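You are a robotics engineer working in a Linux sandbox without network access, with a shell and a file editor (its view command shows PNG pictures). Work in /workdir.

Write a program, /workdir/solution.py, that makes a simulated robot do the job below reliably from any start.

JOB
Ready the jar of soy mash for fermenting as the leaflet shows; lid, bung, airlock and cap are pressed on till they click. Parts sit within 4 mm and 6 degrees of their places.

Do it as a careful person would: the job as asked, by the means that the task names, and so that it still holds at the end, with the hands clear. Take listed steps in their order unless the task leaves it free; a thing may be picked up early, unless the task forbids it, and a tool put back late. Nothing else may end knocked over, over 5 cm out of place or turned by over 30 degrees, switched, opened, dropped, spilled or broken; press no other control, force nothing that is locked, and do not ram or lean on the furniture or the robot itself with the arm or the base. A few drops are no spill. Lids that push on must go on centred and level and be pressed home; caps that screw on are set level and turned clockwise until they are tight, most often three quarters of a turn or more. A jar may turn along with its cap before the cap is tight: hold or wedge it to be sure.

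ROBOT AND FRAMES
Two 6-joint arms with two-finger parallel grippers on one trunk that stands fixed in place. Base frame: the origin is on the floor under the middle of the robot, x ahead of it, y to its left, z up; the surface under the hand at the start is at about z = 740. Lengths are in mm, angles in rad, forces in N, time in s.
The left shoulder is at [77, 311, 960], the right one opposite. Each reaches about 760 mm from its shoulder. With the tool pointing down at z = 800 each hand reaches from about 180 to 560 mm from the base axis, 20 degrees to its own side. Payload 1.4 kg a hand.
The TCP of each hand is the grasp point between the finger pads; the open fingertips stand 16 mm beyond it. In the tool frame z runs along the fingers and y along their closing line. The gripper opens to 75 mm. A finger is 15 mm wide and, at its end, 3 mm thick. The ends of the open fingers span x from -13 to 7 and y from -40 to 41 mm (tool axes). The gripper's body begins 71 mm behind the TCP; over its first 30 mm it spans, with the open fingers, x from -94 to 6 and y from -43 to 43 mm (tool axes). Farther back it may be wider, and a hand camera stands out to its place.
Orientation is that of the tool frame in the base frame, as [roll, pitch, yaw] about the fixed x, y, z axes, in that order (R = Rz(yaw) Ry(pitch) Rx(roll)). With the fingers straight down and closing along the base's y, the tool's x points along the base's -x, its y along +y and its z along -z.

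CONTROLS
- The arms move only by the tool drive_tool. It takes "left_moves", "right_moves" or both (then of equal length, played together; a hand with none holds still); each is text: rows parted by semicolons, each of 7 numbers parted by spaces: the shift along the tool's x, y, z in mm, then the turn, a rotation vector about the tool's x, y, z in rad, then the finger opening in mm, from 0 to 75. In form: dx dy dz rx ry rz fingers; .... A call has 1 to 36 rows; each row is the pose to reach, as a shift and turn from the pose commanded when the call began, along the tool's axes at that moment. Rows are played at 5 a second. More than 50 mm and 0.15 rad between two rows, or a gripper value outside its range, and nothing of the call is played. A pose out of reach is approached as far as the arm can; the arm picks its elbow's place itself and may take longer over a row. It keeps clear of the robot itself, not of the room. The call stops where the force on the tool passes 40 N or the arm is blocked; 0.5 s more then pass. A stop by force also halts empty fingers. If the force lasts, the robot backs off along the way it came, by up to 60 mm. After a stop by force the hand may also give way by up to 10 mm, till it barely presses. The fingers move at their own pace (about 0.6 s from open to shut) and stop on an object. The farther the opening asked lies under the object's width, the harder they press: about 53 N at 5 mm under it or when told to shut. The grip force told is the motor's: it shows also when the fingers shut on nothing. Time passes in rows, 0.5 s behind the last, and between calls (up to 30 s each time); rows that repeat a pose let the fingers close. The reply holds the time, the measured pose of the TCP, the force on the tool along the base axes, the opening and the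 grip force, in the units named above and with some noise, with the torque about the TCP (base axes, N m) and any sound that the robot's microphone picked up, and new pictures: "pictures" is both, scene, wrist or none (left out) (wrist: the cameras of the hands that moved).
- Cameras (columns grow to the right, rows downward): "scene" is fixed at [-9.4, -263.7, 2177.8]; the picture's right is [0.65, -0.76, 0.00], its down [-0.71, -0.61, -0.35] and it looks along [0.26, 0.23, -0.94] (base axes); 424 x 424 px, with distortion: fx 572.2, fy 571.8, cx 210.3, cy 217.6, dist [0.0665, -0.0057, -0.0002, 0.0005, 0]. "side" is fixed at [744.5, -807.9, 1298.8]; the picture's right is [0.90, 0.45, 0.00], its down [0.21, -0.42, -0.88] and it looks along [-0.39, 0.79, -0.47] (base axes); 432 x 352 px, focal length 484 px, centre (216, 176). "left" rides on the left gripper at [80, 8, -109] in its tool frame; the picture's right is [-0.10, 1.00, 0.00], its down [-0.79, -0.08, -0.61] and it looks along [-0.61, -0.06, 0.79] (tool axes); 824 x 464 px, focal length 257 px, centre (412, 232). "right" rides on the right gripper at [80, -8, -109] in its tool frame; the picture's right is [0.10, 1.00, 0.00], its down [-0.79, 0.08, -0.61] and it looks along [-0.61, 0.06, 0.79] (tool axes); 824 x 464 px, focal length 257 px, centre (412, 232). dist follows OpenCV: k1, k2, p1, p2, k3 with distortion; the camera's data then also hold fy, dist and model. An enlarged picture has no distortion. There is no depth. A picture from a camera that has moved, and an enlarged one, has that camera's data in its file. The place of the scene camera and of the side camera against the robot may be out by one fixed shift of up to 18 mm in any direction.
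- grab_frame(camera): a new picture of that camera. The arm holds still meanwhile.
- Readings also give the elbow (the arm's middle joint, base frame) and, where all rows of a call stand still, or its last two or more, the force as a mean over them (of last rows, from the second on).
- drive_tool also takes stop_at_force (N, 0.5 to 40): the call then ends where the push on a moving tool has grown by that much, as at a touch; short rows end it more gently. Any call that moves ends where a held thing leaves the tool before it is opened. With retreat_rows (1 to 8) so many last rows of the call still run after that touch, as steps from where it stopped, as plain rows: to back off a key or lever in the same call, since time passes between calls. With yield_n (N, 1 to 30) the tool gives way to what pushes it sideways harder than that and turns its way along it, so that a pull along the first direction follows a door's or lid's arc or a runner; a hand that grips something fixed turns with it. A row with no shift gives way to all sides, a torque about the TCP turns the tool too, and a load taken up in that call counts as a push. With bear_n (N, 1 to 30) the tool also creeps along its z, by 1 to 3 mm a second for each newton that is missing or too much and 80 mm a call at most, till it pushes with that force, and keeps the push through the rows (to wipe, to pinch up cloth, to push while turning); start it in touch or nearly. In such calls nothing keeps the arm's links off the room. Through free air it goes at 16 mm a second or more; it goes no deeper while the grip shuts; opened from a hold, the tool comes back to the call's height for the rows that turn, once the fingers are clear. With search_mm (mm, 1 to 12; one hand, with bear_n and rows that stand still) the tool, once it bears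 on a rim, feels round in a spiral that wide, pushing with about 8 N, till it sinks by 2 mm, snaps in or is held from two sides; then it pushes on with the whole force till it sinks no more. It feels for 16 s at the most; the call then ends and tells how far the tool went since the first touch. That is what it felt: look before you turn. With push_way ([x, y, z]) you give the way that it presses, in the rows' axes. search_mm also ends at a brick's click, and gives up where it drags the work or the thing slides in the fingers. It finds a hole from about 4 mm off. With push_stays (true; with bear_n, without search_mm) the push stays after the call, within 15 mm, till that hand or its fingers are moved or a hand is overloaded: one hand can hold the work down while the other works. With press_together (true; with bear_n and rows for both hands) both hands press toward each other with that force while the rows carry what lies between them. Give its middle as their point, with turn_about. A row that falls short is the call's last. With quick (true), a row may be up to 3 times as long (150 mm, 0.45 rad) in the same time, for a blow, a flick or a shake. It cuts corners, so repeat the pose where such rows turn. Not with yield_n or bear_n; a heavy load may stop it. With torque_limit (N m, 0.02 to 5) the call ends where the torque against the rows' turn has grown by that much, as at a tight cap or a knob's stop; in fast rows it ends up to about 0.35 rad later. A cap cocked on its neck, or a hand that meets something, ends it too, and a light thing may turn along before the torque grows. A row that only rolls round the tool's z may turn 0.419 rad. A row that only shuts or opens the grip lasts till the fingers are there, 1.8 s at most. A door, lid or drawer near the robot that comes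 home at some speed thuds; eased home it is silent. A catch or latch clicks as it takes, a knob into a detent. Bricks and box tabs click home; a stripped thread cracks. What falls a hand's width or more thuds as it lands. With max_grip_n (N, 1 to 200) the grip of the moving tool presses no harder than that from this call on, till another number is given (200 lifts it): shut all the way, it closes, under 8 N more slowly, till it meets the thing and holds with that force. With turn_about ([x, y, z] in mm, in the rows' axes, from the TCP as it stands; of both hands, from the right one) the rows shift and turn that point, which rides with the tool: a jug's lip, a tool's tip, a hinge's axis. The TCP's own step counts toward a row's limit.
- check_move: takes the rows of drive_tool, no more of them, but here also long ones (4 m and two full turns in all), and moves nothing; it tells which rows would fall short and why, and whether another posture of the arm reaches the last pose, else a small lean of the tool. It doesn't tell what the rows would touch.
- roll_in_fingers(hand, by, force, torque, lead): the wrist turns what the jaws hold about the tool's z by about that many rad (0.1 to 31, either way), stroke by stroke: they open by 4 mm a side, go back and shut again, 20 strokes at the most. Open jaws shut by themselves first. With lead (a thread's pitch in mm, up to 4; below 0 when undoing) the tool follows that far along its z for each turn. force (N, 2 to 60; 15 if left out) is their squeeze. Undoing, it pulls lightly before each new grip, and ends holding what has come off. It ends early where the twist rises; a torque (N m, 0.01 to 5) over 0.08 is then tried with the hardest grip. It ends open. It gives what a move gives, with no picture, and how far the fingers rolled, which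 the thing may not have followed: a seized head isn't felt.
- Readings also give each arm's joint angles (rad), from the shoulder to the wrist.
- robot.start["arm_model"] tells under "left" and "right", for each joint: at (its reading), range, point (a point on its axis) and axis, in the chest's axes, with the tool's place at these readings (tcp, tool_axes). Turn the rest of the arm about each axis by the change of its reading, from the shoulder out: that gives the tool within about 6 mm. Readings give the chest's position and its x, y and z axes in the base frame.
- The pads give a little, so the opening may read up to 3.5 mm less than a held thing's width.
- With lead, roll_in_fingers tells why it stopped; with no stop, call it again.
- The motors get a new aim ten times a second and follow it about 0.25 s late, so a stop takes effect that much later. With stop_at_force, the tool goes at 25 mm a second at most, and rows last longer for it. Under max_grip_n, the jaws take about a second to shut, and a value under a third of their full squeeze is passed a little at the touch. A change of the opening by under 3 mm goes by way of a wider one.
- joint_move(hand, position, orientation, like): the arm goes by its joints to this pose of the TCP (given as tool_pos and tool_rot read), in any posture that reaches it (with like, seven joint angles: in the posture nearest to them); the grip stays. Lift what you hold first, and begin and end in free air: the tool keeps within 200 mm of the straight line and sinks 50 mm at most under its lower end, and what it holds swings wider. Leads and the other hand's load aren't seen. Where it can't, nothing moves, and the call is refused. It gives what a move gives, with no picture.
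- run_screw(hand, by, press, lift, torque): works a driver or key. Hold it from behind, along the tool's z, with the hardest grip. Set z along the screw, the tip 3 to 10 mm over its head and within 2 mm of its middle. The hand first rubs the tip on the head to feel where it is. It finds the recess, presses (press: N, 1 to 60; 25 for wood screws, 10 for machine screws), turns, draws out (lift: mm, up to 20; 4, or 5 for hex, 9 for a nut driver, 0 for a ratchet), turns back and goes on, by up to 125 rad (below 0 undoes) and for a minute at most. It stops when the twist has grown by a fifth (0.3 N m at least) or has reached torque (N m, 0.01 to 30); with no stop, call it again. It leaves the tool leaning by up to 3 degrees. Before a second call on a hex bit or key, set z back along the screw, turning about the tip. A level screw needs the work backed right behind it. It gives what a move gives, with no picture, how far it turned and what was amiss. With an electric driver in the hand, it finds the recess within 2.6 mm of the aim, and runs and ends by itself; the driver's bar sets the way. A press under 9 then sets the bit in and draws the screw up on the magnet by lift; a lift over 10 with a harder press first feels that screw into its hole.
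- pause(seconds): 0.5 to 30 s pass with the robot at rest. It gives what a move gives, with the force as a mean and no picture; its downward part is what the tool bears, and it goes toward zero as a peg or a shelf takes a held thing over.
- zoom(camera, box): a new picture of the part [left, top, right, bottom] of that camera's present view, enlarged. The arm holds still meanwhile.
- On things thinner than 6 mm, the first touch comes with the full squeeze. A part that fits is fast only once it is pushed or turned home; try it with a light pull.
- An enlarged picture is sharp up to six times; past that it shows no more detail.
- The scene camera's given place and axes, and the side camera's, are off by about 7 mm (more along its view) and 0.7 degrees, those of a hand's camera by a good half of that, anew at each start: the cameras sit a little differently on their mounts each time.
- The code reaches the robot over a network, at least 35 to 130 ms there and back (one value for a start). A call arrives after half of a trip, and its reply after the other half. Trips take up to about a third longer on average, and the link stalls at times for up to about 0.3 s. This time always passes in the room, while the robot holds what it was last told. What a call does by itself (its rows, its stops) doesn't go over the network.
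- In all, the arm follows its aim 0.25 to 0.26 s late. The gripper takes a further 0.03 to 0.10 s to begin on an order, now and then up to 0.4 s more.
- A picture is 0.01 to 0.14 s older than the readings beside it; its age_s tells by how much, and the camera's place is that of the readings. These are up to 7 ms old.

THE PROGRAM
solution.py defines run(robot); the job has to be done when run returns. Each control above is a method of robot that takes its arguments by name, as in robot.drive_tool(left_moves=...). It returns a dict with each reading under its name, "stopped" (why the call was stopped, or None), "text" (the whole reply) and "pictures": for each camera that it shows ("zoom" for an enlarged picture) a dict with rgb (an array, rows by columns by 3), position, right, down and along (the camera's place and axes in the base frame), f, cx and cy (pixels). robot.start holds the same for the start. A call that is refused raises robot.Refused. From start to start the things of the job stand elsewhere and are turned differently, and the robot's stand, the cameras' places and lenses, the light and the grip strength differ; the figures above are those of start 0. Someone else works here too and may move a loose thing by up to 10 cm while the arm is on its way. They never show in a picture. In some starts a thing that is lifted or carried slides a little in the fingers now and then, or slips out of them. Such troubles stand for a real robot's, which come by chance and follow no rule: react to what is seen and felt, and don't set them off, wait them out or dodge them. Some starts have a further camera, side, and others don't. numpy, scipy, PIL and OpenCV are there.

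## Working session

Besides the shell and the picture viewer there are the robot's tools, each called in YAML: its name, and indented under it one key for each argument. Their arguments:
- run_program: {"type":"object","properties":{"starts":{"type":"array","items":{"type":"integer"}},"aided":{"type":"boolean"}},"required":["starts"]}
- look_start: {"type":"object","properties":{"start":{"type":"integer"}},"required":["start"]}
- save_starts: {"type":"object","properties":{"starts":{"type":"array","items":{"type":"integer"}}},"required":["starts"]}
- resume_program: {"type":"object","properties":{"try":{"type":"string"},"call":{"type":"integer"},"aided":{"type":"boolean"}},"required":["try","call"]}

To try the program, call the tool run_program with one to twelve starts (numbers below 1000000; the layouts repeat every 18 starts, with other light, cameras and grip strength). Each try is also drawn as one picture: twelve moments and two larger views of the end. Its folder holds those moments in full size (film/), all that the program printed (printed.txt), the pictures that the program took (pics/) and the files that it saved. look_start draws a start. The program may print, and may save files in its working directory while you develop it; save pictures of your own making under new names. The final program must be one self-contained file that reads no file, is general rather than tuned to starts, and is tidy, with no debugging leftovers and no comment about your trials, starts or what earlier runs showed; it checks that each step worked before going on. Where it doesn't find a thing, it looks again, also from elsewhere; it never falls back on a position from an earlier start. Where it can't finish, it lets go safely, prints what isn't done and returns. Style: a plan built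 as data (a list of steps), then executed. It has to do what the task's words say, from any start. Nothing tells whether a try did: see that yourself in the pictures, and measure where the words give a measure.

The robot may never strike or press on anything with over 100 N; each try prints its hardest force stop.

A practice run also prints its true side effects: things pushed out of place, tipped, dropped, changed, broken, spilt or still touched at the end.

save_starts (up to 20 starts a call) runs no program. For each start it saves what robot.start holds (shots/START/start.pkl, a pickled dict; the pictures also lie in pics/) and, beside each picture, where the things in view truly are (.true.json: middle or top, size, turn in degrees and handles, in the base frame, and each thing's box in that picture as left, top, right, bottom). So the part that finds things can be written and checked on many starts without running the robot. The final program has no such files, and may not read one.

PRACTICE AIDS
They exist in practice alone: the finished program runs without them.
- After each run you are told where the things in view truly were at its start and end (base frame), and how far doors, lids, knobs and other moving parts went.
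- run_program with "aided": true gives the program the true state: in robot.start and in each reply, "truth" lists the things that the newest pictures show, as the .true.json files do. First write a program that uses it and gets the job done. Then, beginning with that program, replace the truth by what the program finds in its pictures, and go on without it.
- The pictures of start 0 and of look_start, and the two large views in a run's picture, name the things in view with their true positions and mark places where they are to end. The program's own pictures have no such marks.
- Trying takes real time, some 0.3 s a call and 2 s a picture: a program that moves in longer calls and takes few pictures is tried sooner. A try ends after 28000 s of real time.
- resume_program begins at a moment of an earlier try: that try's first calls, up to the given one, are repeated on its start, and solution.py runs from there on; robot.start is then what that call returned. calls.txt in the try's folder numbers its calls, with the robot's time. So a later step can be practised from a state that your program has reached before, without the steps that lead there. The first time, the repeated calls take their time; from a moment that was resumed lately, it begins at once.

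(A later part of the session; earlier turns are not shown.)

```bash
cd /workdir; cat src/10_geometry.py src/20_vision.py
```

```text
"""Readies the jar of soy mash for fermenting, part by part, as its leaflet shows.

Every part is a body of revolution, so its pose is measured by fitting its outline to a picture.
The same sightings calibrate arms and cameras. Lengths are in mm, angles in rad, forces in N.
"""
import contextlib
import itertools
from dataclasses import dataclass

import cv2
import numpy as np
from scipy.ndimage import gaussian_filter1d
from scipy.spatial import cKDTree
from scipy.spatial.transform import Rotation

UP = np.array([0.0, 0.0, 1.0])
DEGREE = np.pi / 180
TABLE = 740.0


class Setback(Exception):
    """An attempt at a step did not work out."""


# ---------------------------------------------------------------------------------- geometry

def length(vector):
    return np.linalg.norm(vector, axis=-1)


def unit(vector):
    return vector / np.maximum(length(vector), 1e-12)[..., None]


def skew(v):
    return np.array([[0, -v[2], v[1]], [v[2], 0, -v[0]], [-v[1], v[0], 0]])


def turn(vector):
    """The rotation matrix of a rotation vector."""
    return cv2.Rodrigues(np.array(vector, float))[0]


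def turn_vector(matrix):
    return Rotation.from_matrix(matrix).as_rotvec()


def angle_about(axis, start, end):
    return np.arctan2(axis @ skew(start) @ end, start @ end - (start @ axis) * (end @ axis))


def swing(start, end):
    """The rotation vector of the shortest turn from one direction to another."""
    normal = skew(start) @ end
    if length(normal) < 1e-9:
        return np.zeros(3) if start @ end > 0 else np.pi * unit(np.cross(start, [0.6, 0.8, 0.0]))
    return unit(normal) * np.arctan2(length(normal), start @ end)


def heading(angle):
    return np.stack([np.cos(angle), np.sin(angle), 0.0 * angle], -1)


def all_round(count):
    return np.linspace(0, 2 * np.pi, count, endpoint=False)


class Pose:
    """A rigid frame. A part's frame has its origin at its foot and its z along its axis."""

    def __init__(self, position, rotation=np.eye(3)):
        self.position = np.array(position, float)
        self.rotation = rotation

    @staticmethod
    def along(position, axis):
        return Pose(position, turn(swing(UP, axis)))

    @property
    def axis(self):
        return self.rotation[:, 2]

    @property
    def tilt(self):
        return length(swing(UP, self.axis))

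    def __mul__(self, other):
        return Pose(self.outward(other.position), self.rotation @ other.rotation)

    def inverse(self):
        return Pose(-self.position @ self.rotation, self.rotation.T)

    def outward(self, points):
        return np.asarray(points) @ self.rotation.T + self.position

    def inward(self, points):
        return (points - self.position) @ self.rotation

    def at(self, height):
        return self.position + height * self.axis

    def moved(self, shift, spin=(0, 0, 0)):
        return Pose(self.position + shift, turn(spin) @ self.rotation)

    def step_to(self, other):
        """The shift and the rotation vector that lead to another pose."""
        return np.r_[other.position - self.position, turn_vector(other.rotation @ self.rotation.T)]

    def carried(self, start, end):
        """This pose, moved along with a part that goes from one pose to another without spinning."""
        rotation = turn(swing(start.axis, end.axis))
        return Pose(end.position + rotation @ (self.position - start.position), rotation @ self.rotation)

    def toward(self, other, share):
        step = share * self.step_to(other)
        return self.moved(step[:3], step[3:])


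def tool_rotation(azimuth, pitch):
    """The tool pointing down, then raised by pitch toward the azimuth; its jaws close level."""
    return turn(azimuth * UP) @ turn([0, -pitch, 0]) @ np.diag([-1.0, 1.0, -1.0])


class Chain:
    """The kinematics of one arm, as the robot describes them."""

    JOINTS = [0, 1, 3, 4, 5, 6]
    WEIGHTS = np.array([1, 1, 1, 200, 200, 200.0])

    def __init__(self, start, side):
        model = start["arm_model"][side]
        chest = np.array(start["chest position"])
        self.rest = np.array(model["at"])[self.JOINTS]
        self.low, self.high = np.array(model["range"])[self.JOINTS].T
        self.low[2] += 0.45  # the force that is reckoned for a nearly straight arm would stop it
        self.points = np.array(model["point"])[self.JOINTS] + chest
        self.axes = unit(np.array(model["axis"])[self.JOINTS])
        self.tool = Pose(model["tcp"] + chest, Rotation.from_matrix(np.transpose(model["tool_axes"])).as_matrix())

    def lay_out(self, joints):
        """The tool's pose, and each joint's axis with a point on it."""
        rotation, shift = np.eye(3), np.zeros(3)
        axes, points = np.empty((6, 3)), np.empty((6, 3))
        for i, angle in enumerate(joints - self.rest):
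            axes[i], points[i] = rotation @ self.axes[i], rotation @ self.points[i] + shift
            rotation = rotation @ turn(self.axes[i] * angle)
            shift = points[i] - rotation @ self.points[i]
        return Pose(shift, rotation) * self.tool, axes, points

    def forward(self, joints, point=np.zeros(3)):
        """The tool's pose, and the Jacobian of a point that rides with it."""
        tool, axes, points = self.lay_out(joints)
        return tool, np.vstack([np.cross(axes, tool.outward(point) - points).T, axes.T])

    def links(self, joints):
        """Points along the arm, from the shoulder to the hand."""
        points = self.lay_out(joints)[2][[1, 2, 3, 5]]
        return np.linspace(points[:-1], points[1:], 9).reshape(-1, 3)

    def inverse(self, goal, joints, low=-np.inf, high=np.inf):
        """The joint angles, between some bounds, that come nearest to a tool pose."""
        for _ in range(40):
            tool, jacobian = self.forward(joints)
            jacobian, miss = jacobian * self.WEIGHTS[:, None], tool.step_to(goal) * self.WEIGHTS
            pull = jacobian.T @ miss
            free = ((joints > low) | (pull > 0)) & ((joints < high) | (pull < 0))
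            step = np.linalg.solve(jacobian.T @ jacobian * np.outer(free, free) + 30 * np.eye(6), pull * free)
            moved = np.clip(joints + step * min(1, 0.4 / max(abs(step).max(), 1e-9)), low, high)
            if abs(moved - joints).max() < 2e-5:
                break
            joints = moved
        return joints

    def solve(self, goal):
        """The joint angles for a tool pose with the elbow up, in closed form; None if it is out of reach."""
        (waist, hinge, _, _, yaw, roll), points = self.axes, self.points
        wrist = points[5] + roll * ((points[4] - points[5]) @ roll)
        target = goal.outward(self.tool.inward(wrist)) - points[0]
        swivel = angle_about(waist, wrist - points[0], target)
        back = turn(-swivel * waist)
        rotation = back @ goal.rotation @ self.tool.rotation.T
        pointing = rotation @ roll
        across = unit(skew(hinge) @ pointing) * np.sign(yaw @ skew(hinge) @ roll)
        pitch = angle_about(hinge, yaw, across)
        pitched = turn(pitch * hinge)
        upper, fore = points[2] - points[1], points[3] - points[2]
        span = back @ target + points[0] - pitched @ (wrist - points[3]) - points[1]
        cosine = (span @ span - upper @ upper - fore @ fore) / (2 * length(upper) * length(fore))
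        if abs(cosine) > 1:
            return None
        elbow = np.arccos(cosine) - angle_about(hinge, upper, fore)
        shoulder = angle_about(hinge, upper + turn(elbow * hinge) @ fore, span)
        joints = self.rest + [swivel, shoulder, elbow, pitch - shoulder - elbow,
                              angle_about(across, pitched @ roll, pointing), angle_about(pointing, across, rotation @ yaw)]
        return (joints + np.pi) % (2 * np.pi) - np.pi

    def spare(self, joints):
        """How far each joint is from its limits."""
        return np.minimum(joints - self.low, self.high - joints)
# ---------------------------------------------------------------------------------- shapes and pictures

class Shape:
    """A body of revolution, given by closed outlines of (radius, height), each counter-clockwise."""

    CELL, AROUND = 0.25, 30

    def __init__(self, *outlines):
        self.outlines = [np.array(outline, float) for outline in outlines]
        self.corners = np.vstack(self.outlines)
        self.radius, self.height = self.corners.max(0)
        self.middle = (self.corners[:, 1].min() + self.height) / 2
        self.size = np.hypot(self.radius, self.height - self.middle)
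        self.bulk = self.corners[self.corners[:, 0] > 0.9 * self.radius, 1].mean()  # the height at which it is widest
        empty = np.ones((np.array([self.height + 2 * self.AROUND, self.radius + self.AROUND]) / self.CELL).astype(int), np.uint8)
        for outline in self.outlines:
            cv2.fillPoly(empty, [np.round((outline + [0, self.AROUND]) / self.CELL * 16).astype(np.int32)], 0, shift=4)
        outside, inside = (cv2.distanceTransform(mask, cv2.DIST_L2, 5) for mask in (empty, 1 - empty))
        self.distances = (outside - inside + 1 - empty) * self.CELL
        rows, columns = np.nonzero(1 - empty)
        chosen = np.searchsorted(np.cumsum(columns), np.linspace(0.01, 0.99, 70) * columns.sum())
        self.filling = (columns[chosen, None] * self.CELL * heading(np.arange(70) * 2.4)
                        + (rows[chosen, None] * self.CELL - self.AROUND) * UP)
        self.skin = np.vstack([radius * heading(all_round(16)) + height * UP for radius, height in self.corners])

    def distance(self, points):
        """How far points in the body's frame lie outside it."""
        radius, height = np.hypot(points[..., 0], points[..., 1]), points[..., 2]
        column = np.minimum(radius / self.CELL + 0.5, self.distances.shape[1] - 1)
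        row = np.clip((height + self.AROUND) / self.CELL + 0.5, 0, self.distances.shape[0] - 1)
        at_least = np.maximum(radius - self.radius, abs(height - self.height / 2) - self.height / 2)
        return np.maximum(self.distances[row.astype(int), column.astype(int)], at_least)

    def lowest(self, pose):
        """The body's lowest point."""
        downhill = unit(pose.axis[2] * pose.axis - UP)
        points = pose.position + self.corners @ np.array([downhill, pose.axis])
        return points[points[:, 2].argmin()]

    def hides(self, eye, points):
        """Which points this body hides from an eye; all in the body's frame."""
        way, to_middle = unit(eye - points), self.middle * UP - points
        nearest = (to_middle * way).sum(1)
        near = (length(to_middle - way * nearest[:, None]) < self.size) & (nearest > -self.size)
        first = np.maximum(nearest[near] - self.size, 0.8)
        along = first[:, None] + (nearest[near] + self.size - first)[:, None] * np.linspace(0, 1, 70) ** 1.6
        near[near] = (self.distance(points[near, None] + way[near, None] * along[..., None]) < -0.1).any(1)
        return near

    def edges(self, eye, spacing):
        """Points on the edges that an eye sees, their directions, and whether they are contours or mere creases."""
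        eye_radius, eye_angle = np.hypot(eye[0], eye[1]), np.arctan2(eye[1], eye[0])
        found = []
        for outline in self.outlines:
            sides = np.roll(outline, -1, 0) - outline
            normals = unit(sides[:, ::-1] * [1, -1])
            for i, (radius, height) in enumerate(outline):
                if radius == 0:
                    continue
                angle = all_round(max(16, int(2 * np.pi * radius / spacing)))
                to_eye = np.c_[eye_radius * np.cos(angle - eye_angle) - radius, np.full_like(angle, eye[2] - height)]
                before, after = to_eye @ normals[i - 1] > 0, to_eye @ normals[i] > 0
                cos, sin, zero = np.cos(angle), np.sin(angle), 0 * angle
                circle = np.c_[radius * cos, radius * sin, height + zero, -sin, cos, zero, before ^ after]
                found.append(circle[before | after])
                if normals[i, 0] < 0.2 or length(sides[i]) < 1.9:
                    continue
                grazing = (radius - normals[i, 1] / normals[i, 0] * (eye[2] - height)) / max(eye_radius, 1e-6)
                if abs(grazing) < 0.98:
                    count = max(1, int(length(sides[i]) / spacing))
                    line = outline[i] + (np.arange(count)[:, None] + 0.5) / count * sides[i]
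                    for angle in eye_angle + np.arccos(grazing) * np.array([1, -1]):
                        plane = np.array([heading(angle), UP])
                        found.append(np.c_[line @ plane, np.tile(unit(sides[i]) @ plane, (count, 1)), np.ones(count)])
        found = np.vstack(found)
        found = found[~self.hides(eye, found[:, :3])]
        return found[:, :3], found[:, 3:6], found[:, 6] > 0


class Box:
    """A block about its frame's origin."""

    def __init__(self, *sides):
        self.half = np.array(sides) / 2
        self.size = length(self.half)

    def distance(self, points):
        beyond = abs(points) - self.half
        return length(np.maximum(beyond, 0)) + np.minimum(beyond.max(-1), 0)


class Cloud:
    """A body known by points on it that lie some 20 mm apart."""

    def __init__(self, points):
        self.tree = cKDTree(points)

    def distance(self, points):
        return self.tree.query(points, distance_upper_bound=100)[0].clip(max=100) - 10


class Fingers:
    """The two fingers at some opening, as wedges in the tool's frame."""

    FACES = np.array([[1, 0, 0], [0, 0, 1], [0, 0, -1], [-1, 0, 1.1], [0, -1, 0], [0, 1, 0.3]])

    def __init__(self, opening):
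        self.opening = opening

    def section(self, side, back):
        """The four corners of one finger's cross-section, so far back from its tip."""
        return np.array([[x, side * (self.opening / 2 + y), 16 - back]
                         for x in (6, -2 - 0.95 * back) for y in (0, 3 + 0.27 * back)])

    def hides(self, eye, points):
        """Which points lie behind a finger, or close enough to it to be confused with its edge."""
        bounds = np.array([7.5, 17.5, 80, 21.5, 1 - self.opening / 2, 9.3 + self.opening / 2])
        hidden = np.zeros(len(points), bool)
        for mirror in ([1, 1, 1], [1, -1, 1]):
            faces = self.FACES * mirror
            rate = (points - eye) @ faces.T
            share = (bounds - faces @ eye) / np.where(rate == 0, 1e-9, rate)
            hidden |= np.where(rate < 0, share, 0).max(1) < np.where(rate >= 0, share, 1).min(1).clip(max=1)
        return hidden


class View:
    """A picture with its camera's best known pose, and the (body, pose) pairs that may hide things in it."""

    def __init__(self, picture, rig, posture=None):
        self.rgb = np.asarray(picture["rgb"])
        self.size = np.array(self.rgb.shape[1::-1])
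        self.focal = picture["f"]
        self.centre = np.array([picture["cx"], picture["cy"]]) - 0.5
        self.rig, self.posture = rig, posture
        self.values, self.spread = np.zeros(6), rig.UNSTEADINESS
        self.pose = rig.camera(posture)[0]
        self.screens = []

    def project(self, points):
        local = self.pose.inward(points)
        depth = np.maximum(local[..., 2], 1e-3)
        return local[..., :2] / depth[..., None] * self.focal + self.centre, depth

    def ray(self, pixels):
        """The directions of pixels, scaled to a depth of one."""
        flat = (np.asarray(pixels) - self.centre) / self.focal
        return np.concatenate([flat, np.ones_like(flat[..., :1])], -1) @ self.pose.rotation.T

    def at_height(self, pixels, height):
        ray = self.ray(pixels)
        return self.pose.position + ray * ((height - self.pose.position[2]) / ray[..., 2])[..., None]

    def grain(self, point):
        """The size of a pixel at a point."""
        return max(self.project(point)[1], 30) / self.focal

    def sample(self, pixels):
        grid = pixels.reshape(len(pixels), -1, 2).astype(np.float32)
        colours = cv2.remap(self.rgb, grid, None, cv2.INTER_LINEAR, borderMode=cv2.BORDER_REPLICATE)
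        return colours.reshape(pixels.shape[:-1] + (3,)).astype(np.float32)

    def shows(self, points):
        pixels, depth = self.project(points)
        shown = (pixels > 3).all(1) & (pixels < self.size - 4).all(1) & (depth > 20)
        for body, pose in self.screens:
            shown[shown] = ~body.hides(pose.inward(self.pose.position), pose.inward(points[shown]))
        return shown

    def edges(self, shape, pose, spacing):
        """A body's edges in this picture: their points, pixels, normals and weights."""
        step = max(spacing * self.grain(pose.at(shape.middle)), shape.radius / 25)
        points, tangents, contour = shape.edges(pose.inward(self.pose.position), step)
        points = pose.outward(points)
        shown = self.shows(points)
        points, tangents = points[shown], tangents[shown] @ pose.rotation.T
        pixels, depth = self.project(points)
        along = self.project(points + 0.1 * tangents)[0] - pixels
        weights = np.minimum(length(along) * depth / (0.1 * self.focal), 1) * np.where(contour[shown], 1, 0.3)
        return points, pixels, unit(along)[:, ::-1] * [-1, 1], weights

    def nearest_edges(self, pixels, normals, reach):
        """How far along each normal the picture's most likely edge lies, and how clear that is (0 to 1)."""
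        pace = max(0.5, reach / 12)
        across = np.arange(-int(reach / pace) - 4, int(reach / pace) + 5) * pace
        along = np.linspace(-1, 1, 5)[:, None] * max(2, reach / 4) * (normals[:, None, ::-1] * [1, -1])
        profiles = self.sample((pixels[:, None] + across[:, None] * normals[:, None])[:, :, None] + along[:, None])
        blur = max(0.9 / pace, 1.0)
        contrast = length(gaussian_filter1d(profiles.mean(2), blur, axis=1, order=1)) * blur * 2.5
        left, peak, right = contrast[:, :-2], contrast[:, 1:-1], contrast[:, 2:]
        offsets = across[1:-1] + pace * np.clip(0.5 * (left - right) / np.minimum(left - 2 * peak + right, -1e-6), -0.5, 0.5)
        clarity = ((peak >= left) & (peak > right) & (abs(offsets) <= reach)) * peak ** 2 / (peak ** 2 + 20 ** 2)
        best = np.arange(len(pixels)), np.argmax(clarity * np.sqrt(peak) * np.exp(-1.4 * (offsets / reach) ** 2), 1)
        return offsets[best], clarity[best]


@dataclass
class Match:
    """A body's pose as one picture shows it, its covariance (shift, turn), and the share of its edges that agree."""

    pose: Pose
    covariance: np.ndarray
    quality: float


NO_MATCH = Match(Pose(np.zeros(3)), np.eye(6), 0.0)


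def best_of(matches):
    return max(matches, key=lambda match: match.quality)


def misfit(pose, other):
    """The shift and the swing of the axis that lead from one pose of a part to another."""
    return np.r_[other.position - pose.position, swing(pose.axis, other.axis)]


def fit_edges(view, shape, start, depth, tilt):
    """Refines a body's pose until its edges lie on those of the picture; it starts right to about a depth and a tilt."""
    pose, grain = start, view.grain(start.at(shape.middle))
    prior = np.diag(np.repeat([20.0, tilt], 3) ** -2)
    prior[:3, :3] += np.outer(*[unit(start.at(shape.middle) - view.pose.position) / depth] * 2)
    widest = np.clip(0.05 * shape.size / grain + 1 / grain, 4, 20)
    for reach in (*np.geomspace(widest, 2.5, 5), 2.5):
        points, pixels, normals, weights = view.edges(shape, pose, 3)
        if weights.sum() < 8:
            return NO_MATCH
        offsets, clarity = view.nearest_edges(pixels, normals, reach)
        middle = pose.at(shape.middle)
        slant = (normals * (pixels - view.centre)).sum(1) / view.focal
        gradient = (np.c_[normals, -slant] * (view.focal / view.project(points)[1])[:, None]) @ view.pose.rotation.T
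        jacobian = np.c_[gradient, np.cross(points - middle, gradient)]
        pull, step = np.r_[start.at(shape.middle) - middle, swing(pose.axis, start.axis)], np.zeros(6)
        for scale in np.array([2, 1.4, 1, 1]) * reach / 3:
            trust = weights * clarity / (1 + ((offsets - jacobian @ step) / scale) ** 2) ** 2
            trust *= min(1, 15 / max(trust.sum(), 1e-6)) / (reach / 6) ** 2
            normal = jacobian.T @ (jacobian * trust[:, None])
            step = np.linalg.solve(normal + prior, jacobian.T @ (trust * offsets) + prior @ pull)
        axis = turn(step[3:]) @ pose.axis
        pose = Pose.along(middle + step[:3] - shape.middle * axis, axis)
    agree = (abs(offsets - jacobian @ step) < 1.1) * np.minimum(clarity / 0.15, 1)
    quality = weights @ agree / (weights.sum() + 3)
    mistaken_edges = np.repeat([0.1, 0.5 * DEGREE], 3) + np.repeat([8, 6 * DEGREE], 3) * max(0.68 - quality, 0)
    mistaken_size = np.r_[middle - view.pose.position, 0, 0, 0] * (0.008 + (0.4 * grain + 0.05) / shape.radius)
    covariance = (np.linalg.inv(normal + np.diag(np.repeat([50.0, 1.0], 3) ** -2))
                  + np.diag(mistaken_edges ** 2) + np.outer(mistaken_size, mistaken_size))
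    to_foot = np.block([[np.eye(3), skew(shape.middle * axis)], [np.zeros((3, 3)), np.eye(3)]])
    return Match(pose, to_foot @ covariance @ to_foot.T, quality)


def slide_outlines(view, shape, poses, radius, likeness=None):
    """Slides each pose's outline over the picture, up to a radius; gives (score, pose) for its best place.

    A likeness map, if given, tells for each pixel how well its colour suits the body.
    """
    middle = poses[0].at(shape.middle)
    grain = view.grain(middle)
    shrink = min(1.0, 45 * grain / max(shape.size, 22))
    room = int(radius / grain * shrink) + 1
    half = int(2.2 * shape.size / grain * shrink) + room + 2
    corner = view.project(middle)[0] * shrink - half
    smooth = cv2.GaussianBlur(view.rgb, (0, 0), 0.45 / shrink) if shrink < 0.8 else view.rgb

    def cut(picture):
        return cv2.warpAffine(picture, np.c_[np.eye(2) * shrink, -corner], (2 * half + 1,) * 2, borderMode=cv2.BORDER_REPLICATE)

    def windows(pixels):
        cells = np.clip(np.round(pixels * shrink - corner).astype(int) - room, 0, 2 * (half - room))
        return [np.s_[y:y + 2 * room + 1, x:x + 2 * room + 1] for x, y in cells]

    patch = cv2.GaussianBlur(cut(smooth).astype(np.float32), (0, 0), 0.9)
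    suits = None if likeness is None else cut(likeness)
    dx, dy = cv2.Sobel(patch, -1, 1, 0) / 8, cv2.Sobel(patch, -1, 0, 1) / 8
    xx, yy, xy = (dx * dx).sum(2), (dy * dy).sum(2), (dx * dy).sum(2)
    cosines, sines = (cv2.GaussianBlur(part / (xx + yy + 4 ** 2), (0, 0), 0.8) for part in (xx - yy, 2 * xy))
    results = []
    for pose in poses:
        _, pixels, normals, weights = view.edges(shape, pose, 2.5 / shrink)
        score = np.zeros((2 * room + 1,) * 2, np.float32)
        for window, (nx, ny), weight in zip(windows(pixels), normals.tolist(), weights.tolist()):
            score += weight * (nx * nx - ny * ny) * cosines[window] + weight * 2 * nx * ny * sines[window]
        if suits is not None:
            score *= np.mean([suits[window] for window in windows(view.project(pose.outward(shape.filling))[0])], 0)
        pixel, depth = view.project(pose.at(shape.middle))
        _, best, _, cell = cv2.minMaxLoc(score)
        place = view.pose.position + view.ray(pixel + (np.array(cell) - room) / shrink) * depth
        results.append((best / (weights.sum() + 8), pose.moved(place - pose.at(shape.middle))))
    return results


def most_promising(results, count):
    """The poses with the highest scores, leaving out those that are much like a better one."""
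    poses = []
    for _, pose in sorted(results, key=lambda result: -result[0]):
        if len(poses) < count and all(length(misfit(pose, better) * np.repeat([1, 25], 3)) > 3 for better in poses):
            poses.append(pose)
    return poses


def turned(shape, pose, axis):
    """A body's pose, turned about its middle to another axis."""
    return Pose.along(pose.at(shape.middle) - shape.middle * axis, axis)


def resting(shape, place, axis, floor):
    """The pose of a body with its bulk over a place and its lowest point at a height."""
    pose = Pose.along(place - shape.bulk * axis, axis)
    return pose.moved(UP * (floor - shape.lowest(pose)[2]))


def set_down(view, shape, pose, floor):
    """A body's pose, slid along the line of sight until it rests on a floor."""
    middle = pose.at(shape.middle)
    place = view.at_height(view.project(middle)[0], floor + middle[2] - shape.lowest(pose)[2])
    return pose.moved(place - middle)


def tilted_axes(tilts, count):
    """Directions all round at some tilts, given in degrees; so many if they are level, else as far apart."""
    return [heading(side) * np.sin(tilt) + UP * np.cos(tilt)
            for tilt in np.multiply(tilts, DEGREE) for side in all_round(max(round(count * np.sin(tilt)), 1))]


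def find_shape(view, shape, guess, radius, depth, tilt):
    """The matches for a body within a radius of a guess whose depth and tilt have these standard deviations."""
    outward = guess.at(shape.middle) - view.pose.position
    depths = int(min(2.5 * depth / length(outward), 0.16) / 0.04)
    leans = [0, 8, 16, 24][:1 + int(tilt / (3.5 * DEGREE))]
    poses = [turned(shape, guess, guess.rotation @ axis) for axis in tilted_axes(leans, 43)]
    poses = [pose.moved(outward * 0.04 * k) for pose in poses for k in sorted(range(-depths, depths + 1), key=abs)]
    starts = [pose for pose in most_promising(slide_outlines(view, shape, poses, radius), 3)
              if length(misfit(guess, pose) * np.repeat([1, shape.size], 3)) > 0.8]
    return [fit_edges(view, shape, pose, max(depth, 2), max(tilt, 0.5 * DEGREE)) for pose in [guess] + starts]


def find_resting(view, shape, place, tilts, floor):
    """The matches for a body that lies near a place, turned any way, at one of some tilts or leaning on something."""
    axes = tilted_axes([*tilts, *[12, 24] * (0 in tilts)], 2 * shape.size)
    results = slide_outlines(view, shape, [resting(shape, place, axis, floor) for axis in axes], 25)
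    place = set_down(view, shape, most_promising(results, 1)[0], floor).at(shape.bulk)
    results += slide_outlines(view, shape, [resting(shape, place, axis, floor) for axis in axes], 12)
    matches = [fit_edges(view, shape, pose, 8, 0.1) for pose in most_promising(results, 12)]
    best = best_of(matches).pose
    return matches + find_shape(view, shape, Pose.along(best.at(2 * shape.bulk), -best.axis), 6, 6, 0.1)


def find_fingertips(view, tool, opening):
    """By how much the camera must shift to see the fingertips where the picture has them, or None."""
    shade = np.log(view.rgb.mean(2, dtype=np.float32) + 20)
    normal, moment = np.zeros((3, 3)), np.zeros(3)
    for side in (1, -1):
        corners = tool.outward(np.vstack([Fingers(opening).section(side, back) for back in (0, 9, 20)]))
        pixels, tip = view.project(corners)[0], corners[:2].mean(0)
        rim = int(1.2 / view.grain(tip)) + 1
        low, high = (pixels[:8].min(0) - rim).astype(int), (pixels[:8].max(0) + rim).astype(int)
        inside = np.zeros((high - low)[::-1], np.uint8)
        cv2.fillConvexPoly(inside, np.round(cv2.convexHull((pixels - low).astype(np.float32)) * 16).astype(np.int32), 1, shift=4)
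        disc = cv2.getStructuringElement(cv2.MORPH_ELLIPSE, (2 * rim + 1,) * 2)
        within, around = inside - cv2.erode(inside, disc), cv2.dilate(inside, disc) - inside
        contrast = cv2.matchTemplate(shade, (around / around.sum() - within / within.sum()).astype(np.float32), cv2.TM_CCORR)
        rows, columns = np.indices(contrast.shape)
        contrast[np.hypot(columns - low[0], rows - low[1]) * view.grain(tip) > 12] = 0
        _, best, _, place = cv2.minMaxLoc(contrast)
        if best < 0.3:
            return None
        ray = unit(view.ray(view.project(tip)[0] + place - low))
        across = np.eye(3) - np.outer(ray, ray)
        normal, moment = normal + across, moment + across @ (tip - view.pose.position)
    shift = np.linalg.solve(normal, moment)
    return shift if length(shift) < 20 else None
```

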